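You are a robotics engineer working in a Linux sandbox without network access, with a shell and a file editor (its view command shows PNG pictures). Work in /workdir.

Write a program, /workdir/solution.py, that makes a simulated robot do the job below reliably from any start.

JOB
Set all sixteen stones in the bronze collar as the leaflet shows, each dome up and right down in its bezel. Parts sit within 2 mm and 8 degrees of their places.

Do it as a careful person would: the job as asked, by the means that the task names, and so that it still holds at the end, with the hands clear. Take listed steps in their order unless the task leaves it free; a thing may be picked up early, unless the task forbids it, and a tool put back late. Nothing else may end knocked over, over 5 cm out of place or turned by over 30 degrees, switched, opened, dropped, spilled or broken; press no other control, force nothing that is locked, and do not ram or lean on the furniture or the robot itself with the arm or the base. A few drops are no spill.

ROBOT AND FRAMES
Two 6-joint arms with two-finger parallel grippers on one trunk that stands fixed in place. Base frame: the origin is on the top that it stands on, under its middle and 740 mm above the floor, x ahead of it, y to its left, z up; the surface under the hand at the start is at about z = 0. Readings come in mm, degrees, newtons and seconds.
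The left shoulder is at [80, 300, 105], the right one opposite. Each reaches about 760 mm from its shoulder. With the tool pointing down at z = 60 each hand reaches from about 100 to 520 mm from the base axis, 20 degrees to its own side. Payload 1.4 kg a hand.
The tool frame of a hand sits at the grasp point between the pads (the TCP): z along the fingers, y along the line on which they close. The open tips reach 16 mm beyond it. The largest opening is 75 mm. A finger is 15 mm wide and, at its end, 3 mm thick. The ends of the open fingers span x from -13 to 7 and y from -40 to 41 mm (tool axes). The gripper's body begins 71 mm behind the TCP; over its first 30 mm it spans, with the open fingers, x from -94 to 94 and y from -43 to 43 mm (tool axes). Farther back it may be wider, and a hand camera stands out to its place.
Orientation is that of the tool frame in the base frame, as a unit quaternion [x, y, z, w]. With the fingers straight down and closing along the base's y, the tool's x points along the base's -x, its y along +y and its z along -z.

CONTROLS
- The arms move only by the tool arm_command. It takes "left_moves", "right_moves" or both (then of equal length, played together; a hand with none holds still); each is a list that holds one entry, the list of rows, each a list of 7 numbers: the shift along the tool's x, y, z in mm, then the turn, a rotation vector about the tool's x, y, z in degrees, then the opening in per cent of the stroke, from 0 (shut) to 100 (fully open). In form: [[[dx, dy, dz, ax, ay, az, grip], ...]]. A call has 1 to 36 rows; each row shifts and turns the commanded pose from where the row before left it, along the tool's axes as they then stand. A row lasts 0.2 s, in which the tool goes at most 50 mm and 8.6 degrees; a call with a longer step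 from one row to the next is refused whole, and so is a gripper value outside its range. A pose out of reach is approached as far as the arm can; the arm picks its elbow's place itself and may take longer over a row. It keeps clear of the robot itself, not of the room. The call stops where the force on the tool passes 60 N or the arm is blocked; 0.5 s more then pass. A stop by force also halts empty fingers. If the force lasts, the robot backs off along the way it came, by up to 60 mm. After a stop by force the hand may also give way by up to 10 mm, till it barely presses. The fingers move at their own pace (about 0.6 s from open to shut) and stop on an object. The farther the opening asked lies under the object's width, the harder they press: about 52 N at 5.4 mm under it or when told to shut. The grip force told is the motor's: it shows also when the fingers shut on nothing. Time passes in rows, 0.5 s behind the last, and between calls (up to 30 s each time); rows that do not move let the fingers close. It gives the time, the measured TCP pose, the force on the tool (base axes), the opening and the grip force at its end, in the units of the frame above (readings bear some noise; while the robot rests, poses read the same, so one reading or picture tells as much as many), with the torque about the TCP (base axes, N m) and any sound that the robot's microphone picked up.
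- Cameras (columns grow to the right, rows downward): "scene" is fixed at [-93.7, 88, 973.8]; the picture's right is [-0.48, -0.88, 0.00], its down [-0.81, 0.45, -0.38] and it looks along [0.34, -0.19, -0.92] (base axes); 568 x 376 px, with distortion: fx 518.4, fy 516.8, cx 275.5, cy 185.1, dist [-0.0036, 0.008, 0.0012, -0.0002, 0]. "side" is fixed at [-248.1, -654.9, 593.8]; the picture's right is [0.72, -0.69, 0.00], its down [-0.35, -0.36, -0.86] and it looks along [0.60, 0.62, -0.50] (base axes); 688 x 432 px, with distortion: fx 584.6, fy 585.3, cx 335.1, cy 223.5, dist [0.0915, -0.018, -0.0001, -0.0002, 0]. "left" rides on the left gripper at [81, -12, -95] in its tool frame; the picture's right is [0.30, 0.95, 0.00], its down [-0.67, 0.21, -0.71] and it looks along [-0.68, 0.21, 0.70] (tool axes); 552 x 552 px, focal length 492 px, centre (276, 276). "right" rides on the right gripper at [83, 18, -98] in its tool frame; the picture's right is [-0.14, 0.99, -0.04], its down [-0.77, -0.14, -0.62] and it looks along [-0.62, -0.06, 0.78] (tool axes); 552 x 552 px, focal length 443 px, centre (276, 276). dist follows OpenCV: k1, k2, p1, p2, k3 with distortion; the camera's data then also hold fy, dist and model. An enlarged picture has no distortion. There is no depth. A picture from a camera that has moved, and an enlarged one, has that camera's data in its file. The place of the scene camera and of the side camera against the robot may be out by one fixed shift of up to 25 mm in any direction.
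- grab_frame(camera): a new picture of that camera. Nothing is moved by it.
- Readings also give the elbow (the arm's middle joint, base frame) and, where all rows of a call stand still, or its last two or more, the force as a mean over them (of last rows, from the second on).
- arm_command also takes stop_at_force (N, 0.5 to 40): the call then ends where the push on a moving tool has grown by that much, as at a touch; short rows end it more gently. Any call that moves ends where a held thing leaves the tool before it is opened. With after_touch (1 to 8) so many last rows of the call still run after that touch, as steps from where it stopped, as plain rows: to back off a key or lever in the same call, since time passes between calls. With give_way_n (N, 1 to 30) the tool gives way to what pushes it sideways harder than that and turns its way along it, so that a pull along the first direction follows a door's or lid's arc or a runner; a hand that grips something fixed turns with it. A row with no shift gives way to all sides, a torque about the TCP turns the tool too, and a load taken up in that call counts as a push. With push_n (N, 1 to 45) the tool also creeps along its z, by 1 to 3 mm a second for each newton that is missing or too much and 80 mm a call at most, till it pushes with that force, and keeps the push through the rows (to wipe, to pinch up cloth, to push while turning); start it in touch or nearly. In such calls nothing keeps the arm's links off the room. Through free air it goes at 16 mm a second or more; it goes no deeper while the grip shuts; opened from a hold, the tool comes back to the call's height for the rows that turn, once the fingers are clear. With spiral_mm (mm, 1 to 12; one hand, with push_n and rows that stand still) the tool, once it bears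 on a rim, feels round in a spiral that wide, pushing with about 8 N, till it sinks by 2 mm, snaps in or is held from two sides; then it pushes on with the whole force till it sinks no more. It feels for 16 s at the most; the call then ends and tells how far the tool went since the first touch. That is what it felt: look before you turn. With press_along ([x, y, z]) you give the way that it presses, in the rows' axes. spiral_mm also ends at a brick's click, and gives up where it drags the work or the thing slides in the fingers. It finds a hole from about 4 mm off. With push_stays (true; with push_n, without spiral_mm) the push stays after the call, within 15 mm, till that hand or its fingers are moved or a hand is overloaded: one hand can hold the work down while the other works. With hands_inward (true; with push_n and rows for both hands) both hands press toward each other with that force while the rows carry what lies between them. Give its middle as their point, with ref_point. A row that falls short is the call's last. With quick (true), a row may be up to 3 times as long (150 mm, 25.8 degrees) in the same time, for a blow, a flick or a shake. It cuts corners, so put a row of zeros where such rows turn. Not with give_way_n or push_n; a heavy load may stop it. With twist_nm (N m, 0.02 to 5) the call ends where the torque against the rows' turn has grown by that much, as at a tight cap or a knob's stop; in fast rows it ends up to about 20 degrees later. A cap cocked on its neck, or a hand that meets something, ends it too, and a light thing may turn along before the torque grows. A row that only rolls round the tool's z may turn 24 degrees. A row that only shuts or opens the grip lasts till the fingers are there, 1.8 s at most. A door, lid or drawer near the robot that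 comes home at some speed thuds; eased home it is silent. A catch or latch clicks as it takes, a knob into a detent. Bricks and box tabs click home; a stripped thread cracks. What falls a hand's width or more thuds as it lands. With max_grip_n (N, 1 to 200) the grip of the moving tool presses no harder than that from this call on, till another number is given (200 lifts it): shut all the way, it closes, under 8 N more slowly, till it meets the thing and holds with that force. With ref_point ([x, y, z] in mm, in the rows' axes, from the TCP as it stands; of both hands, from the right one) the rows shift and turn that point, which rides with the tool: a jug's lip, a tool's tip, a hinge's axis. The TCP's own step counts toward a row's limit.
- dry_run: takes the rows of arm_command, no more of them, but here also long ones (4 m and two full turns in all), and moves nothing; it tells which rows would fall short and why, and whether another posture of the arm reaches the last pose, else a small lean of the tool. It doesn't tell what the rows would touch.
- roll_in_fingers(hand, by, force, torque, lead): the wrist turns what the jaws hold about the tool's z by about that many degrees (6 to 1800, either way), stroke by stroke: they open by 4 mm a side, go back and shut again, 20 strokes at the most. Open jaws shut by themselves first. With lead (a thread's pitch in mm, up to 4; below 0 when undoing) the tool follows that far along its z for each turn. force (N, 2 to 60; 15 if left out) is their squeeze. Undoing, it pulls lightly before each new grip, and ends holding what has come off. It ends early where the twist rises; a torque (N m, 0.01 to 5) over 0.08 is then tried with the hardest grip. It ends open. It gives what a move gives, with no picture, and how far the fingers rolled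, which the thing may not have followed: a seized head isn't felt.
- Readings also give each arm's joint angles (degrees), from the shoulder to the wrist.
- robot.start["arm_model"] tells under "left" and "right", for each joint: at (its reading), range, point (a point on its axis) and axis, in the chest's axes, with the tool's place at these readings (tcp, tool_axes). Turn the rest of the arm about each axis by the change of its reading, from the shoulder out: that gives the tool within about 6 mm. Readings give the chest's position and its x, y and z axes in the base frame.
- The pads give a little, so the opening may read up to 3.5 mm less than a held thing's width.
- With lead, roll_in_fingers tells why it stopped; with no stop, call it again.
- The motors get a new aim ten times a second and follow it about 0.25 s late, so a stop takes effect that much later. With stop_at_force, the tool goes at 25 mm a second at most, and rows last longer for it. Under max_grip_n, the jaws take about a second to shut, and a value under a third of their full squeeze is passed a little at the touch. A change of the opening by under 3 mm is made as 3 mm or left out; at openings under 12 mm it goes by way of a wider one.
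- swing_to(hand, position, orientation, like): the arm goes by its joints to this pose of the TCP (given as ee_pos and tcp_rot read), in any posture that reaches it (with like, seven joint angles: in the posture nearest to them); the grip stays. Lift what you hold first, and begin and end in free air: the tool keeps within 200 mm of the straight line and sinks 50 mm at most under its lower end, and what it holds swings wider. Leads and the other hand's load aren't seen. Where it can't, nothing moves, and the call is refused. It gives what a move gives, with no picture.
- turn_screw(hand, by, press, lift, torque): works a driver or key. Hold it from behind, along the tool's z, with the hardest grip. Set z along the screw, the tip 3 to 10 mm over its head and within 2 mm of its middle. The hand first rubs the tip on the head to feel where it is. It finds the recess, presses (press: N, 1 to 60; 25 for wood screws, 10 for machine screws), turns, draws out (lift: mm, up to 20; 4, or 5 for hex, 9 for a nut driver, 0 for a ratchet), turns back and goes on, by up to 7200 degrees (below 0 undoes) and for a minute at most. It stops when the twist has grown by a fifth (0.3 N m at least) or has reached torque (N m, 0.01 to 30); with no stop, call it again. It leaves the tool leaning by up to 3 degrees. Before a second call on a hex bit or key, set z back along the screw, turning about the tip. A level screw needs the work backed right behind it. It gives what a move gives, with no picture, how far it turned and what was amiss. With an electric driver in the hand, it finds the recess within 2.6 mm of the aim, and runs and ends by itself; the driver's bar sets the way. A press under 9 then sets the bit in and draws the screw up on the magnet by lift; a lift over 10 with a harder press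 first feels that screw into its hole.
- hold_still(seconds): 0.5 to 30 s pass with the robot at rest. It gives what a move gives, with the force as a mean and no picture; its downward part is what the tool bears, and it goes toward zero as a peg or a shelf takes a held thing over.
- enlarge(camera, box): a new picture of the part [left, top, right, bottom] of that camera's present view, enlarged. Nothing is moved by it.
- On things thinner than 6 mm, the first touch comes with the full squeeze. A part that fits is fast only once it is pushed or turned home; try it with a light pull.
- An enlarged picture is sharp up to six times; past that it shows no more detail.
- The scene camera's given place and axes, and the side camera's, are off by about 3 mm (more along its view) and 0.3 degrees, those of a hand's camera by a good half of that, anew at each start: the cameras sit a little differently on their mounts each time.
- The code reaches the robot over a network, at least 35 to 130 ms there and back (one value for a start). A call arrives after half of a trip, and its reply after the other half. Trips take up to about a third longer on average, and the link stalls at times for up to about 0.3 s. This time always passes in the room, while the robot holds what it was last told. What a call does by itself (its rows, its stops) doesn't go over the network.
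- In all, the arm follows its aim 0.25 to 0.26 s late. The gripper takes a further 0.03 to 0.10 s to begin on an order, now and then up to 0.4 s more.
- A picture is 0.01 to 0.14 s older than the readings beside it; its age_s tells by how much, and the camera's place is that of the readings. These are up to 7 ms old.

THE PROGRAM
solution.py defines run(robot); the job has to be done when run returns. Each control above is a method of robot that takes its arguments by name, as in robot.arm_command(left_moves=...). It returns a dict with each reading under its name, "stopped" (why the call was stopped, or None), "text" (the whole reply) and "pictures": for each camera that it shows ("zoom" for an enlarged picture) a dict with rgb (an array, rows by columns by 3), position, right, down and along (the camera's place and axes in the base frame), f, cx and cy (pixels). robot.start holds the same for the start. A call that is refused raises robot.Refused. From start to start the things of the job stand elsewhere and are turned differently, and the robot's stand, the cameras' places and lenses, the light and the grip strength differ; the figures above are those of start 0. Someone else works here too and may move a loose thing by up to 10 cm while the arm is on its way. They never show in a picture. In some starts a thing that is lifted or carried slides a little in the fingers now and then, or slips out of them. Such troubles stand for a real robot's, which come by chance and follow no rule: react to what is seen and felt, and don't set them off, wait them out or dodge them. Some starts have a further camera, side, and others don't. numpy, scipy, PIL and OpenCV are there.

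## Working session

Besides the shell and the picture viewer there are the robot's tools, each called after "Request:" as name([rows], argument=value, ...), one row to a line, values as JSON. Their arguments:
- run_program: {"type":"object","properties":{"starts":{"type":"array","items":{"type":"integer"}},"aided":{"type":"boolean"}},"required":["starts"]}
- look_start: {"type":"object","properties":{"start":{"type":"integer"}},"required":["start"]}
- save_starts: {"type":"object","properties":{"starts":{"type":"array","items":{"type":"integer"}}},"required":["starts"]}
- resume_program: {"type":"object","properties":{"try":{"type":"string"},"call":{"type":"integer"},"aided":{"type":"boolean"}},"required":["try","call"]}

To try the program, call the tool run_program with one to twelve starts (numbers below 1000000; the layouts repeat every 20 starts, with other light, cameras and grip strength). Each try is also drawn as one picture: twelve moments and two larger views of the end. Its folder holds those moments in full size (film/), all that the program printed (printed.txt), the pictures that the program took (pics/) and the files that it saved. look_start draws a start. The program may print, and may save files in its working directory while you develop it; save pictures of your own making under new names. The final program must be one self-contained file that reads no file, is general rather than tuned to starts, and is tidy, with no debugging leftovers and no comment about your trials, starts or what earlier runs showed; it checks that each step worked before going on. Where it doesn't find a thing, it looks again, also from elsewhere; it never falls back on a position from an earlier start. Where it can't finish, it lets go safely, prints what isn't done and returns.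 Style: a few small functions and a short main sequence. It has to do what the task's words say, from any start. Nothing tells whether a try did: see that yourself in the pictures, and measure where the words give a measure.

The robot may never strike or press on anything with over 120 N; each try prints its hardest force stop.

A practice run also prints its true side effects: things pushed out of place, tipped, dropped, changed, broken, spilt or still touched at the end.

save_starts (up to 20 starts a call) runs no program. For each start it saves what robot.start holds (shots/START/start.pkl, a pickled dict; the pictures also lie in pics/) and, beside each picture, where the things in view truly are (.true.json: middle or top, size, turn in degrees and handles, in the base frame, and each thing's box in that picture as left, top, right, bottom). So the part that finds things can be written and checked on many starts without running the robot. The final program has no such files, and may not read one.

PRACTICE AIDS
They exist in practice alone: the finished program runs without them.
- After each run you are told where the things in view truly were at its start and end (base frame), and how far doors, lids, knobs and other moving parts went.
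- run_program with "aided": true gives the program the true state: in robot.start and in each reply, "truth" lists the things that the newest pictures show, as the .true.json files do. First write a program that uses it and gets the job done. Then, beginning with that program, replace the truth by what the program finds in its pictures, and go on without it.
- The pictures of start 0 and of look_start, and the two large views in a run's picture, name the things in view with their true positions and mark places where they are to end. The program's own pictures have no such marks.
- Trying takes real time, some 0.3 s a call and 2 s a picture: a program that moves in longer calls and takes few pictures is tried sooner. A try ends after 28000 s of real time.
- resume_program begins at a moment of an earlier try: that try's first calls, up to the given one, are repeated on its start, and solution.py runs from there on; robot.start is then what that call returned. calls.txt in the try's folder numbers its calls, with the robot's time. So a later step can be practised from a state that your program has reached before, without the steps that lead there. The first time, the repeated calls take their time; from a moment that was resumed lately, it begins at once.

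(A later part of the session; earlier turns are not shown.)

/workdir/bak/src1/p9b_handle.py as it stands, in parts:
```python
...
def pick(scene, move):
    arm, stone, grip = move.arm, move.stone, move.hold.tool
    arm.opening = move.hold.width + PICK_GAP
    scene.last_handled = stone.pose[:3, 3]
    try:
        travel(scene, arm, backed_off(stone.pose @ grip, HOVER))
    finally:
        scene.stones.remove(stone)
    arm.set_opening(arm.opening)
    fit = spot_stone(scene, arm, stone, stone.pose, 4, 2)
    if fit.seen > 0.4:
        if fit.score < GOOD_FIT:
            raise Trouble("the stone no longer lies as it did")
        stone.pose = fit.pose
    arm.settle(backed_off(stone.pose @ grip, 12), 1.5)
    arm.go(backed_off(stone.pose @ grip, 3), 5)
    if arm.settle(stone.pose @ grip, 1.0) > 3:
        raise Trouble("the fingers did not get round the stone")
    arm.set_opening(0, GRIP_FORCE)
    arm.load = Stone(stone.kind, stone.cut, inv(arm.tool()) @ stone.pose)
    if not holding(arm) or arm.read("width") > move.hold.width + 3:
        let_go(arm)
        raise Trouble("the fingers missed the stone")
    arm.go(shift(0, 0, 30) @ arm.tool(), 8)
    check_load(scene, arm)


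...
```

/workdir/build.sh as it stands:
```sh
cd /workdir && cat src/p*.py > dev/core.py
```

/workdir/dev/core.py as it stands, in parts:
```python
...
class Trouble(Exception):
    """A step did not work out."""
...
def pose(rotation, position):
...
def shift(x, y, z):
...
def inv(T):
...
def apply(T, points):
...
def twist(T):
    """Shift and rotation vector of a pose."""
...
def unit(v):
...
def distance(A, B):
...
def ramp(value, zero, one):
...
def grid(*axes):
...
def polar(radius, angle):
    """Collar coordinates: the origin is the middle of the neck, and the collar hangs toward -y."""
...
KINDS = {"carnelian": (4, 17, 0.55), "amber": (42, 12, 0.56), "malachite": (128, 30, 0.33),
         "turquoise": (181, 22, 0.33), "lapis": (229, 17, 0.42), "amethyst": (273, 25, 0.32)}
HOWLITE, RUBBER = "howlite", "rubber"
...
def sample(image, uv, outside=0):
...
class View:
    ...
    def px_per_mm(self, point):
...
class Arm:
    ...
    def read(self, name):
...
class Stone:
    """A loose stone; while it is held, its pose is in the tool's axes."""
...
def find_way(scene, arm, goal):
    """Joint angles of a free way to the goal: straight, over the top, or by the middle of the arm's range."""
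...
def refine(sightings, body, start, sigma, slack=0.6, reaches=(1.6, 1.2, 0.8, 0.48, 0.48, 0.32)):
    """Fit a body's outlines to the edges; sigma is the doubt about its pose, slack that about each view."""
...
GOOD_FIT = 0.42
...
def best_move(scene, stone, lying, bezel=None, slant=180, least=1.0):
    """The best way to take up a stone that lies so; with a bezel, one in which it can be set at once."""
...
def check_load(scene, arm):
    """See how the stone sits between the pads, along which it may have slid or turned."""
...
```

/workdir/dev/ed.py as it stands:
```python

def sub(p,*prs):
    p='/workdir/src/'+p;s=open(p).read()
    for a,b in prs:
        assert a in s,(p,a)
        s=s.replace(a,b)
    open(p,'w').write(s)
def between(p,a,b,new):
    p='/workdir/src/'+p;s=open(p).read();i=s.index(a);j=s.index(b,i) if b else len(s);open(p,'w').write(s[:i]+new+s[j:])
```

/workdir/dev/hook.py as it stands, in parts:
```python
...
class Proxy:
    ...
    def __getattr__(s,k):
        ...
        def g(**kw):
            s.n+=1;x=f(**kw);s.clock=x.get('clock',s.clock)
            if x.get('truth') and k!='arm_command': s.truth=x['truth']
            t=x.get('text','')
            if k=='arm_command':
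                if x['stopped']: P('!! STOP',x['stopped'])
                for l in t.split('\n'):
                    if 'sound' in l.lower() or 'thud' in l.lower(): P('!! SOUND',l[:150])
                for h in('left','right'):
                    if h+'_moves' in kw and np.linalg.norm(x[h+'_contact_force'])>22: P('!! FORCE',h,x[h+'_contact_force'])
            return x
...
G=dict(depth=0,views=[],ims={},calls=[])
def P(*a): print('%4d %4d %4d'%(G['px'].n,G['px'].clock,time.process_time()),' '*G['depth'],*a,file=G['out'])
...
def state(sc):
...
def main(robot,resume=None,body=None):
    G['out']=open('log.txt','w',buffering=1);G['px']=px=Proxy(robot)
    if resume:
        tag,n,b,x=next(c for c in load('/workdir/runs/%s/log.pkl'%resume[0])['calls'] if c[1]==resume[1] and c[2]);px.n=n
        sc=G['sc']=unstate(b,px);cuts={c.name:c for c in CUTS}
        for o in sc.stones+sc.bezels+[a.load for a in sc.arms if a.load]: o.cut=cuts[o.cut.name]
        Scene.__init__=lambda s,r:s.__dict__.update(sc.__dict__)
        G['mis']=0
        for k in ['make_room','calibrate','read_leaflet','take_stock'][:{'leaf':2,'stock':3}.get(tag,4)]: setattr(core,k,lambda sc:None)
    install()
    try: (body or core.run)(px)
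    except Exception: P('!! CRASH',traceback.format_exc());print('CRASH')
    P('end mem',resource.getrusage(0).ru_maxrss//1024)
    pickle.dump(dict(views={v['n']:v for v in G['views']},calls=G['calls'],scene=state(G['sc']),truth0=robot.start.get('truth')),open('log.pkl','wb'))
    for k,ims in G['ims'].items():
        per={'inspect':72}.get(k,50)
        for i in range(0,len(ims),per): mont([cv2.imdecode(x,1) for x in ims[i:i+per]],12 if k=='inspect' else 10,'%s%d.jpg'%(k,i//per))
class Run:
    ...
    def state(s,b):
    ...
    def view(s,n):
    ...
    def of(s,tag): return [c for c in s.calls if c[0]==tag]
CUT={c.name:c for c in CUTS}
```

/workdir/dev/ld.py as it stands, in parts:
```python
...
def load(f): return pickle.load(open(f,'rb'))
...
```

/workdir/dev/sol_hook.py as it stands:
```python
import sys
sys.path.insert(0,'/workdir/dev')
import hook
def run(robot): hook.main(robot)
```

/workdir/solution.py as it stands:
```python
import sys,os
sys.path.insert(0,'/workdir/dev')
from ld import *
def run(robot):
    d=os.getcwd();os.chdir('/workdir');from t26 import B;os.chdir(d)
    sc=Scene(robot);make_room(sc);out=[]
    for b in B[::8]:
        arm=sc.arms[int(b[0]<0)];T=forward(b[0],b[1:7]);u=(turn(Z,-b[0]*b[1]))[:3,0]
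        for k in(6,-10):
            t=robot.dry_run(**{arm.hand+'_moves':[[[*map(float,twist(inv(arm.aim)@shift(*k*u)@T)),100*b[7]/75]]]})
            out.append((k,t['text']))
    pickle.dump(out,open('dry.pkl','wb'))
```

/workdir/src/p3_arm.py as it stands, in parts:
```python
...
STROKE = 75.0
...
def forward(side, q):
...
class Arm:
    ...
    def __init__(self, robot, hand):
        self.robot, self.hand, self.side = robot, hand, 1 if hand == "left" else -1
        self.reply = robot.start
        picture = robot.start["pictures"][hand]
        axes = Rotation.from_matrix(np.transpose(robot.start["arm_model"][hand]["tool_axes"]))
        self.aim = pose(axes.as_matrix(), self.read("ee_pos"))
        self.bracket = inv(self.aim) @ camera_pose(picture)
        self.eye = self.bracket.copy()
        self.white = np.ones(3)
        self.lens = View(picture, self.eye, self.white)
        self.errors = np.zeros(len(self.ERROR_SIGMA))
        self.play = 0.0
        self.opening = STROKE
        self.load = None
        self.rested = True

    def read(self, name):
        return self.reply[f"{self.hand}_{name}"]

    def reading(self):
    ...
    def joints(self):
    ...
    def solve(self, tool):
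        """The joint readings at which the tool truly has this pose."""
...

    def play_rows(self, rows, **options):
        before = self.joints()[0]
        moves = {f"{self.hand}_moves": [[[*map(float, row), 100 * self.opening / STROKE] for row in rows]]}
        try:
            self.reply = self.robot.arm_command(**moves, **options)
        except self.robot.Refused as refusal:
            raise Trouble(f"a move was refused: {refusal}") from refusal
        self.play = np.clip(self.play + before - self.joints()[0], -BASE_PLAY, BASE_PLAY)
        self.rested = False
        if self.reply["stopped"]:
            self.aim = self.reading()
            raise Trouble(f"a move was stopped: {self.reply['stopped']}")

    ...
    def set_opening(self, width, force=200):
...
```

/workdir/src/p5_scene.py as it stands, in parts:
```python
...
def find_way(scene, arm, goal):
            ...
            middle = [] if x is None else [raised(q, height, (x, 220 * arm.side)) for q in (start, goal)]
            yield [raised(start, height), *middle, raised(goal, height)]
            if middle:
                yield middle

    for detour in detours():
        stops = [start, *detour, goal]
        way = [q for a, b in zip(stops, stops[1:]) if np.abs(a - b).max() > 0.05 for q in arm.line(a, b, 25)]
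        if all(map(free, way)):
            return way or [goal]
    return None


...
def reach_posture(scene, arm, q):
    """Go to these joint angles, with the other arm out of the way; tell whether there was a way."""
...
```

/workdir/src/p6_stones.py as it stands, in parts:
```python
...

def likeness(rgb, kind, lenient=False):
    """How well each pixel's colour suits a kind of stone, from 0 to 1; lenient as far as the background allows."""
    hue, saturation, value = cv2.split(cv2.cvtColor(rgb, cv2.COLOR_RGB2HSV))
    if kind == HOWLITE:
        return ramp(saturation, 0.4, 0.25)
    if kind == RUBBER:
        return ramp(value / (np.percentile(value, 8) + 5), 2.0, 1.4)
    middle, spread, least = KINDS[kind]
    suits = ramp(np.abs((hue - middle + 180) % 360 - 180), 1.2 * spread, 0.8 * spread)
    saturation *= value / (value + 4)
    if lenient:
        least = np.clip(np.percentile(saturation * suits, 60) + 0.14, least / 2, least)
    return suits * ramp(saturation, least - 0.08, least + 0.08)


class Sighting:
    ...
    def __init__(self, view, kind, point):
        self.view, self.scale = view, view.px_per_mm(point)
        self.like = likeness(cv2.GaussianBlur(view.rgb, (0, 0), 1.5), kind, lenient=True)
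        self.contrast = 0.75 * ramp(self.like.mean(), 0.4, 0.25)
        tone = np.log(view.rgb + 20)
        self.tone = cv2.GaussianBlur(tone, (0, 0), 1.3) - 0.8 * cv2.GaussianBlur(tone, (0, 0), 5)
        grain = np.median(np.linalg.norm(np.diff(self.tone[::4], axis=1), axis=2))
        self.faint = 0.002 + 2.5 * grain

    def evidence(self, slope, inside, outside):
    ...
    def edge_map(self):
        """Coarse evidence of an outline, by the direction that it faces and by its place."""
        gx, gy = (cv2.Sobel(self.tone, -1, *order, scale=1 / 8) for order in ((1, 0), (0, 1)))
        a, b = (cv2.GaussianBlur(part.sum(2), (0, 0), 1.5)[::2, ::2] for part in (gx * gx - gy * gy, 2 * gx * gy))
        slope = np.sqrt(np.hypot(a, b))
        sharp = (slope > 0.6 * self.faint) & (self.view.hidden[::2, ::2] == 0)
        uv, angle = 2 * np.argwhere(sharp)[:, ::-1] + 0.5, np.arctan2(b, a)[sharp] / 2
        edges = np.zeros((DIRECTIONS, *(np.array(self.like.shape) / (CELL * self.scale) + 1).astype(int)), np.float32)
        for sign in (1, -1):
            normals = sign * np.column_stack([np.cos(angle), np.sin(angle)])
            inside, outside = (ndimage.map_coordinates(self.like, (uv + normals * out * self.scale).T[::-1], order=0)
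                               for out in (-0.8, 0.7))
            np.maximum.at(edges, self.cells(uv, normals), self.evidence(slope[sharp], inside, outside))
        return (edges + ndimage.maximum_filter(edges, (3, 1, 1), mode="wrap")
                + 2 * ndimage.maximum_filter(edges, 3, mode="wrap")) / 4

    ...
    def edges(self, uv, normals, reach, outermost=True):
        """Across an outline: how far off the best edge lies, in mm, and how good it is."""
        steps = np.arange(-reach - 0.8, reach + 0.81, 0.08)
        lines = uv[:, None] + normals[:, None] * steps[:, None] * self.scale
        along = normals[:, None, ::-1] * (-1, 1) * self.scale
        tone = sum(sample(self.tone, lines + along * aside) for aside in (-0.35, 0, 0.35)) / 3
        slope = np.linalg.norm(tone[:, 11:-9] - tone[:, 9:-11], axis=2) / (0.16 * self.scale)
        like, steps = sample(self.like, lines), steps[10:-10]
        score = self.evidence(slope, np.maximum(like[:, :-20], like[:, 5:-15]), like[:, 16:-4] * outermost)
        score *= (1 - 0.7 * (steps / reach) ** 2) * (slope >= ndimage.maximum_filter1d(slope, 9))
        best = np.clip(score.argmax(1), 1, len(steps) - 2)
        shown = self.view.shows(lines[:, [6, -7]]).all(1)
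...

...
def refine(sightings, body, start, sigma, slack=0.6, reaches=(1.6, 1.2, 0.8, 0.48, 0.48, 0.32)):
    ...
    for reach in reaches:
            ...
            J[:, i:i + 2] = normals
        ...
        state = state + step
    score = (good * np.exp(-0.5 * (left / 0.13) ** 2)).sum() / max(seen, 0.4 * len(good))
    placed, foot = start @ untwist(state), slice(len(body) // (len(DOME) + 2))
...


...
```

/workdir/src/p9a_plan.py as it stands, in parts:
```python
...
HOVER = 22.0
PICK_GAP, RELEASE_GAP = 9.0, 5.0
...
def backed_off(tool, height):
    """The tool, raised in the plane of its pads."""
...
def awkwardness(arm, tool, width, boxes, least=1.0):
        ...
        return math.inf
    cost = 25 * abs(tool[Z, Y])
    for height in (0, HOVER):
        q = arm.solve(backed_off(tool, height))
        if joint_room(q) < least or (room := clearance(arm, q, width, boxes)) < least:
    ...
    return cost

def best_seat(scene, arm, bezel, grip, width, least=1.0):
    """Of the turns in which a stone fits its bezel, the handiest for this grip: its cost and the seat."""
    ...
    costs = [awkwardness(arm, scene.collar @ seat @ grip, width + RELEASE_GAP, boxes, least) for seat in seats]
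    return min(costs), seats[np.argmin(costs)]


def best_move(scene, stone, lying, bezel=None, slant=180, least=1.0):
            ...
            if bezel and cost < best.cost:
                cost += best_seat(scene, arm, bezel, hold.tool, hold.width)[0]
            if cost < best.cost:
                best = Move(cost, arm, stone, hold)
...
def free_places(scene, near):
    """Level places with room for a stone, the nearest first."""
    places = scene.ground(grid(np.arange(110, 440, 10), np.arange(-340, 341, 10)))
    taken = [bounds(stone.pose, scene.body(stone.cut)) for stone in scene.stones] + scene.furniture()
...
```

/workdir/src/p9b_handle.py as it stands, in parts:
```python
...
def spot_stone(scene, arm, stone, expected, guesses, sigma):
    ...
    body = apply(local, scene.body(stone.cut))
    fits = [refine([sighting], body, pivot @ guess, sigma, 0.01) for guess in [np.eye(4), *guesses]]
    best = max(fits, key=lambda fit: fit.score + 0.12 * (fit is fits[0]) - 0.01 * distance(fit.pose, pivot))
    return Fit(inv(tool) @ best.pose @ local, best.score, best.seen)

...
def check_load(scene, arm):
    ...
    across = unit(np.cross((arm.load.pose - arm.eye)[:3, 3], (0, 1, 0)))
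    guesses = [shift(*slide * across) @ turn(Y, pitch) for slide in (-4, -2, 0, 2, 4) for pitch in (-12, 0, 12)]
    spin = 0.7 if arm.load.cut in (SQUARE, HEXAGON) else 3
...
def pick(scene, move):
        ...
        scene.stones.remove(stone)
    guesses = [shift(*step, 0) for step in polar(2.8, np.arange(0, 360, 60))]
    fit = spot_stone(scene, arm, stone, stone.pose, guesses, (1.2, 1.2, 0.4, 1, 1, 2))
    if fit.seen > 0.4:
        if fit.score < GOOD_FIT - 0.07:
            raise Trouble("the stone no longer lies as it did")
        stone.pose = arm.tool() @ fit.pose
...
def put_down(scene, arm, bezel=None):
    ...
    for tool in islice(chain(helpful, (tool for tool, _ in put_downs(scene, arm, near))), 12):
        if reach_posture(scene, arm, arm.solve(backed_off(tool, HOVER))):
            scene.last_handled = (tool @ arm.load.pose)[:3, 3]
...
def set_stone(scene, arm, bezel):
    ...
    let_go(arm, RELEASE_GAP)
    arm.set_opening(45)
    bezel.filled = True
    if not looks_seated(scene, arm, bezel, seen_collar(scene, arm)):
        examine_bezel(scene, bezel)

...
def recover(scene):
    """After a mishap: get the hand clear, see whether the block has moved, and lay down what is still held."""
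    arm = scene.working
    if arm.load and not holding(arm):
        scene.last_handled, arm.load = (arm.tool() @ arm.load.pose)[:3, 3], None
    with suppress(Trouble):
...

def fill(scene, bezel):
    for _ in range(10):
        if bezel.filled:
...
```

View /workdir/out/show.jpg

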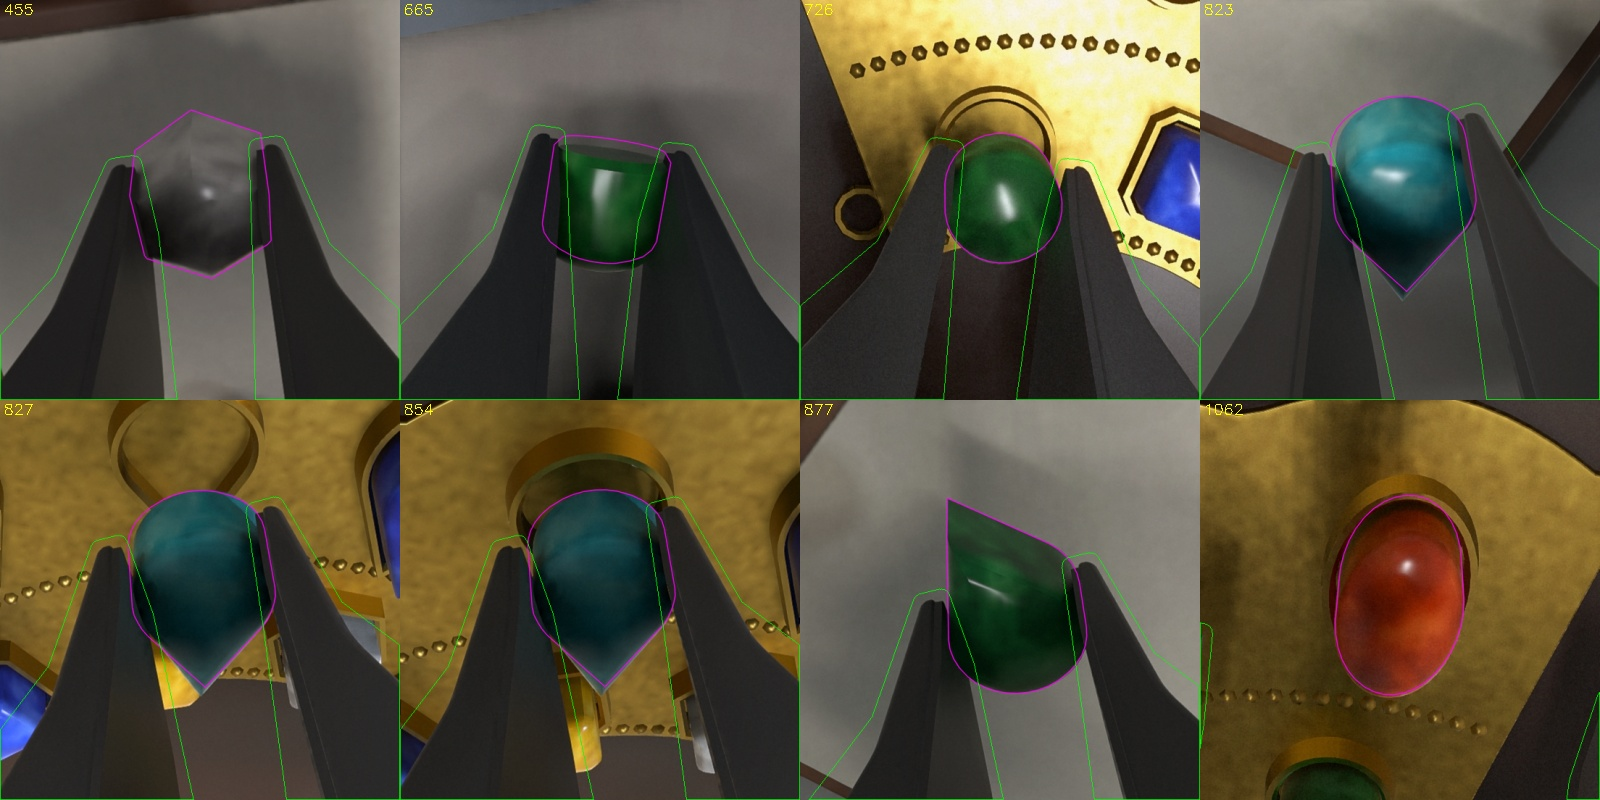

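```bash
cd /workdir && cat > /tmp/e.py <<'E'
import sys;sys.path.insert(0,'dev')
from ed import *
between('p6_stones.py','def likeness','        tone = np.log(view','''def likeness(rgb, kind, strict=0):
    """How well each pixel's colour suits a kind of stone, from 0 to 1; strict may be -1, 0 or 1."""
    hue, saturation, value = cv2.split(cv2.cvtColor(rgb, cv2.COLOR_RGB2HSV))
    if kind == HOWLITE:
        return ramp(saturation, 0.4, 0.25)
    if kind == RUBBER:
        return ramp(value / (np.percentile(value, 8) + 5), 2.0, 1.4)
    middle, spread, least = KINDS[kind]
    suits = ramp(np.abs((hue - middle + 180) % 360 - 180) / spread + 0.3 * (strict > 0), 1.2, 0.8)
    saturation *= value / (value + 4)
    if strict < 0:
        least = np.clip(np.percentile(saturation * suits, 60) + 0.14, least / 2, least)
    return suits * ramp(saturation, least - 0.08, least + 0.08)


class Sighting:
    """What a close view shows of the outline of a stone, whose polished edge mirrors what is round it."""

    def __init__(self, view, kind, point):
        self.view, self.scale = view, view.px_per_mm(point)
        smooth, near = cv2.GaussianBlur(view.rgb, (0, 0), 1.5), 2 * int(min(0.6 * self.scale, 20)) * (kind in KINDS) + 1
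        self.maybe = cv2.dilate(likeness(smooth, kind, -1), np.ones((near, near), np.uint8))
        self.like = likeness(smooth, kind, 1)
        self.contrast = 0.75 * ramp(self.like.mean(), 0.4, 0.25)
''')
sub('p6_stones.py',('''            inside, outside = (ndimage.map_coordinates(self.like, (uv + normals * out * self.scale).T[::-1], order=0)
                               for out in (-0.8, 0.7))''','''            inside, outside = (ndimage.map_coordinates(like, (uv + normals * out * self.scale).T[::-1], order=0)
                               for like, out in ((self.maybe, -0.8), (self.like, 0.7)))'''),
('''        like, steps = sample(self.like, lines), steps[10:-10]
        score = self.evidence(slope, np.maximum(like[:, :-20], like[:, 5:-15]), like''','''        maybe, like, steps = sample(self.maybe, lines), sample(self.like, lines), steps[10:-10]
        score = self.evidence(slope, np.maximum(maybe[:, :-20], maybe[:, 5:-15]), like'''))
E
python /tmp/e.py; sh build.sh;  python dev/reg.py 014_start2 014_start11
cat > dev/t28.py <<'E'
from hook import *
for name in sys.argv[1:]:
    r=Run(name);sc=r.sc;out=[];first=False
    for c in r.of('spot'):
        k,cn,e,T,s,held=c[3]
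        if not held: first=True;continue
        v=r.view(c[1]);arm=v.arm;core.sight=lambda sc,arm,k,p:Sighting(v,k,apply(v.tool,e[:3,3]));core.holding=lambda a:True
        if first: arm.load=Stone(k,CUT[cn],e);e0=e
        first=False;core.check_load(sc,arm);out.append((c[1]-1,*twist(arm.load.pose@inv(e0))[3:],*(arm.load.pose-e0)[:3,3]))
    o=np.array(out);print(name,len(o),o[:,1:].mean(0),o[:,1:].std(0));print(o[(np.abs(o[:,1:4]).max(1)>4)|(np.abs(o[:,4:]).max(1)>2)].round(1))
E
python dev/t28.py 014_start2 014_start11
```

```text
lying  car 0.61/0.74 amb 0.36/0.76 mal 0.53/0.70 tur 0.64/0.68 lap 0.55/0.76 ame 0.67/0.75 how 0.94/0.94
held   car 0.64/0.75 amb 0.68/0.77 mal 0.19/0.70 tur 0.58/0.84 lap 0.55/0.83 ame 0.65/0.80 how 0.44/0.72
seated car 0.51/0.69 amb 0.55/0.77 mal 0.55/0.72 tur 0.69/0.87 lap 0.67/0.78 ame 0.60/0.84 how 0.80/0.91
true   car 0.70/0.72 amb 0.48/0.77 mal 0.66/0.71 tur 0.72/0.76 lap 0.73/0.78 ame 0.68/0.75 how 0.77/0.78
false  amb 0.37/0.26 mal 0.11/0.11 how 0.32/0.27
014_start2 51 [-0.01  0.23  0.04 -0.27  0.04 -0.16] [0.03 2.93 0.67 0.54 0.09 0.39]
[[579.   -0.  -12.1   0.   -0.3   0.   -0.1]
 [622.   -0.   12.1   0.   -0.1   0.   -0.3]
 [627.    0.   12.1  -0.   -0.    0.   -0.4]]
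014_start11 50 [ 0.01 -0.01 -0.01 -0.19 -0.02 -0.07] [0.03 4.19 0.55 0.49 0.08 0.41]
[[ 508.     0.   -12.3   -0.     0.7   -0.     0.6]
 [ 512.     0.   -12.3   -0.1    0.7   -0.1    0.6]
 [ 517.     0.   -12.3   -0.1    0.7   -0.1    0.7]
 [ 636.     0.    11.8   -0.    -0.6    0.    -0.4]
 [ 641.     0.    11.8   -0.    -0.7    0.1   -0.3]
 [1161.    -0.    12.1   -0.3   -0.2    0.    -0.1]]
```

```bash
cd /workdir && cat > /tmp/e.py <<'E'
import sys;sys.path.insert(0,'dev')
from ed import *
sub('p9b_handle.py',('''    best = max(fits, key=lambda fit: fit.score + 0.12 * (fit is fits[0]) - 0.01 * distance(fit.pose, pivot))
''','''    best = max(fits, key=lambda fit: fit.score - 0.02 * np.linalg.norm(twist(inv(pivot) @ fit.pose)))
'''),
('''    fits = [refine([sighting], body, pivot @ guess, sigma, 0.01) for guess in [np.eye(4), *guesses]]''','''    fits = [refine([sighting], body, pivot @ guess, sigma, 0.01) for guess in guesses]'''),
("for slide in (-4, -2, 0, 2, 4) for pitch in (-12, 0, 12)]","for slide in (-4, -2.3, -1, 0, 1, 2.3, 4) for pitch in (-12, 0, 12)]"),
("    guesses = [shift(*step, 0) for step in polar(2.8, np.arange(0, 360, 60))]","    guesses = [shift(*step, 0) for step in grid(*[(-3.2, -1.5, 0, 1.5, 3.2)] * 2)]"),
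)
E
python /tmp/e.py; sh build.sh;python dev/t28.py 014_start2 014_start11; python dev/show.py 400 014_start11 508 636 014_start2 579 622
```

```text
014_start2 51 [-0.01 -0.18  0.18 -0.29  0.04 -0.17] [0.03 3.8  0.65 0.54 0.09 0.42]
[[579.   -0.  -12.1   0.   -0.3   0.   -0.1]
 [583.   -0.  -12.2   0.   -0.2   0.1   0.1]
 [590.   -0.  -12.2   0.1  -0.3   0.1  -0.1]
 [622.   -0.   12.1   0.   -0.1   0.   -0.3]
 [627.    0.   12.1  -0.   -0.    0.   -0.4]]
014_start11 50 [ 0.01  0.25 -0.01 -0.26 -0.02 -0.09] [0.03 1.65 0.59 0.45 0.08 0.4 ]
[[641.    0.   11.8  -0.   -0.7   0.1  -0.3]]
```

View /workdir/out/show.jpg

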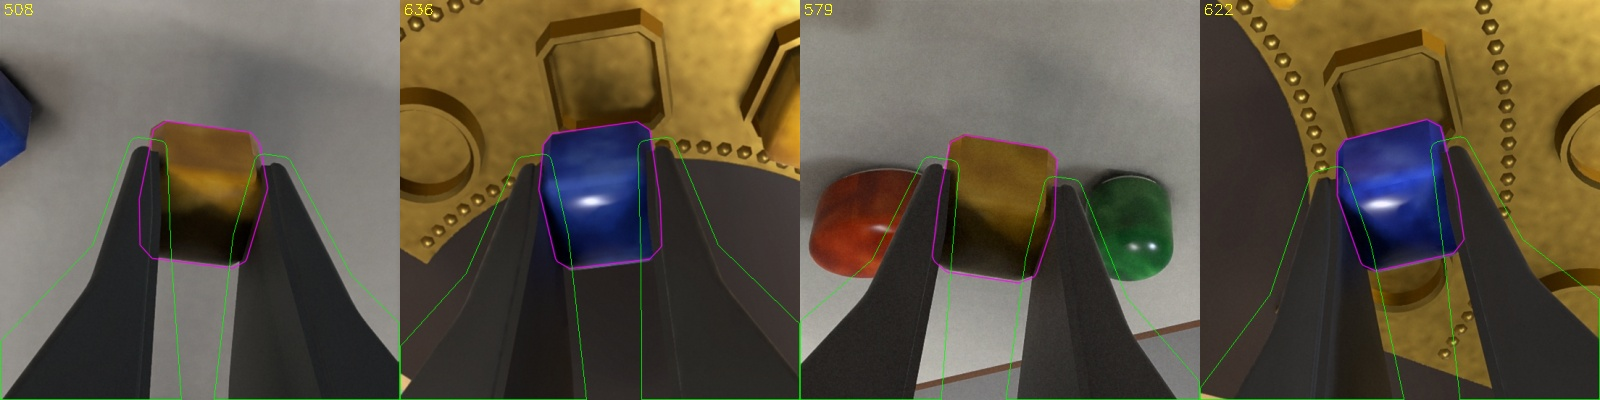

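```bash
cd /workdir && cat > /tmp/e.py <<'E'
import sys;sys.path.insert(0,'dev')
from ed import *
sub('p6_stones.py',("(left / 0.13) ** 2)).sum()","(left / (0.4 * reaches[-1])) ** 2)).sum()"))
sub('p9b_handle.py',("pivot @ guess, sigma, 0.01) for guess","pivot @ guess, sigma, 0.01, (1.6, 1.2, 0.8, 0.8)) for guess"))
sub('p3_arm.py',('''    def play_rows(self, rows, **options):
        before = self.joints()[0]
        moves = {f"{self.hand}_moves": [[[*map(float, row), 100 * self.opening / STROKE] for row in rows]]}
        try:
            self.reply = self.robot.arm_command(**moves, **options)
        except self.robot.Refused as refusal:
            raise Trouble(f"a move was refused: {refusal}") from refusal
''','''    def send(self, control, rows, width, **options):
        moves = [[[*map(float, row), float(100 * min(1, width / STROKE))] for row in rows]]
        try:
            return control(**{f"{self.hand}_moves": moves}, **options)
        except self.robot.Refused as refusal:
            raise Trouble(f"a move was refused: {refusal}") from refusal

    def rehearse(self, tools, width):
        rows = [twist(inv(a) @ b) for a, b in zip([self.aim, *tools], tools)]
        return self.send(self.robot.dry_run, rows, width)["text"]

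    def can_follow(self, way, width):
        """Whether the robot's guard against touching itself lets the arm go this way."""
        tools = [forward(self.side, q) for q in way[::-math.ceil(len(way) / 36)][::-1]]
        return "fall short" not in self.rehearse(tools, width)

    def can_work_at(self, tool, width):
        """Whether that guard leaves some room to spare at this pose and above it."""
        tool = forward(self.side, self.solve(tool))
        inward = min(np.array([(60, 300 * self.side), (0, 0)]) - tool[:2, 3], key=np.linalg.norm)
        probes = [shift(*6 * unit(inward), z) @ tool for z in (-2, 30)] if np.linalg.norm(inward) < 225 else []
        return not any("no clear posture" in self.rehearse([probe], width) for probe in probes)

    def play_rows(self, rows, **options):
        before = self.joints()[0]
        self.reply = self.send(self.robot.arm_command, rows, self.opening, **options)
'''),
('''        if self.reply["stopped"]:
            self.aim = self.reading()
            raise Trouble(f"a move was stopped: {self.reply['stopped']}")''','''        if self.reply["stopped"] or "out of reach" in self.reply["text"]:
            self.aim = self.reading()
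            raise Trouble(f"a move ended early: {self.reply['stopped'] or 'out of reach'}")'''),
("        self.rested = True\n\n    def read","        self.rested = True\n        self.mishaps = []\n\n    def read"))
sub('p5_scene.py',('''        if all(map(free, way)):
            return way or [goal]''','''        if all(map(free, way)) and arm.can_follow(way or [goal], width):
            return way or [goal]'''))
sub('p9a_plan.py',('''    cost = 25 * abs(tool[Z, Y])
''','''    cost = 25 * abs(tool[Z, Y])
    cost += 12 * sum(distance(tool, old) < 40 and np.linalg.norm(twist(inv(old) @ tool)[3:]) < 25 for old in arm.mishaps)
'''),
('''    return min(costs), seats[np.argmin(costs)]
''','''    for cost, seat in sorted(zip(costs, seats), key=lambda option: option[0]):
        if cost < limit and arm.can_work_at(scene.collar @ seat @ grip, width + RELEASE_GAP):
            return cost, seat
    return math.inf, None
'''),("def best_seat(scene, arm, bezel, grip, width, least=1.0):","def best_seat(scene, arm, bezel, grip, width, least=1.0, limit=math.inf):"),
("best_seat(scene, arm, bezel, hold.tool, hold.width)[0]\n            if cost < best.cost:","best_seat(scene, arm, bezel, hold.tool, hold.width, limit=best.cost - cost)[0]\n            if cost < best.cost - 0.5 and arm.can_work_at(lying @ hold.tool, hold.width + PICK_GAP):"),
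("np.arange(110, 440, 10), np.arange(-340, 341, 10)))","np.arange(150, 440, 10), np.arange(-340, 341, 10)))"))
sub('p9b_handle.py',("        if reach_posture(scene, arm, arm.solve(backed_off(tool, HOVER))):","        if arm.can_work_at(tool, 45) and reach_posture(scene, arm, arm.solve(backed_off(tool, HOVER))):"),
('''    arm = scene.working
    if arm.load and not''','''    arm = scene.working
    arm.mishaps.append(arm.tool())
    if arm.load and not'''),
('''    arm.set_opening(45)
    bezel.filled = True
''','''    bezel.filled = True
    arm.set_opening(45)
'''))
E
python /tmp/e.py; sh build.sh;python dev/t28.py 014_start2 014_start11; grep -E "let_go.*off \[" runs/014*/log.txt | sed 's/.*off//' | tr -d '[],' | awk '{printf "%.1f/%.0f ",$3,$6}'
```

```text
014_start2 51 [-0.01  0.14  0.28 -0.28  0.05 -0.2 ] [0.06 0.34 0.67 0.62 0.11 0.55]
[]
014_start11 50 [ 0.02 -0.   -0.08 -0.25 -0.04 -0.1 ] [0.05 0.35 0.59 0.45 0.11 0.54]
[]
0.9/4 1.0/3 0.4/4 0.1/2 1.3/5 0.0/4 -0.2/1 -0.1/1 0.5/3 -0.1/1 0.6/4 0.6/2 -0.2/0 -0.5/1 0.2/2 0.3/2 0.3/2 0.2/2 0.6/1 -0.0/1 -0.3/1 1.1/-1 -0.4/1 0.8/4 2.7/6 -0.1/3 0.2/3 0.8/3 1.0/2 1.0/5 -1.1/1 
```

```bash
cd /workdir && cat > /tmp/e.py <<'E'
import sys;sys.path.insert(0,'dev')
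from ed import *
sub('p9b_handle.py',("        if fit.score < GOOD_FIT - 0.07:\n            raise","        if fit.score < GOOD_FIT:\n            raise"),("def fill(scene, bezel):\n    for _ in range(10):","def fill(scene, bezel):\n    for _ in range(14):"))
s=open('dev/hook.py').read()
s=s.replace("                if x['stopped']: P('!! STOP',x['stopped'])\n","                if x['stopped']: P('!! STOP',x['stopped'])\n                if 'out of reach' in t: P('!! REACH',t[t.index('out of reach')+45:].split('\\n')[0])\n")
s=s.replace("    P('end mem'","""    if G.get('sc') and G['sc'].collar is not None: P('end filled',sum(b.filled for b in G['sc'].bezels))
    P('end mem'""")
open('dev/hook.py','w').write(s)
E
python /tmp/e.py; sh build.sh; cp dev/sol_hook.py solution.py; cat > dev/t29.py <<'E'
from hook import *
r=Run('014_start11');c=[c for c in r.of('advance') if c[1]==953][0];sc=r.state(c[2])
class R:
    Refused=KeyError;n=0
    def dry_run(s,**k): R.n+=1;assert len(list(k.values())[0][0])<=36;return dict(text='every row is in reach')
for a in sc.arms: a.robot=R();a.mishaps=[]
b=sc.bezels[11];st=[s for s in sc.stones if s.kind==b.kind][0]
m=best_move(sc,st,st.pose,b);print(m.cost,R.n);print(len(find_way(sc,m.arm,m.arm.solve(backed_off(st.pose@m.hold.tool,22)))),R.n)
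E
python dev/t29.py
```

```text
16.895798620529614 4
40 5
```

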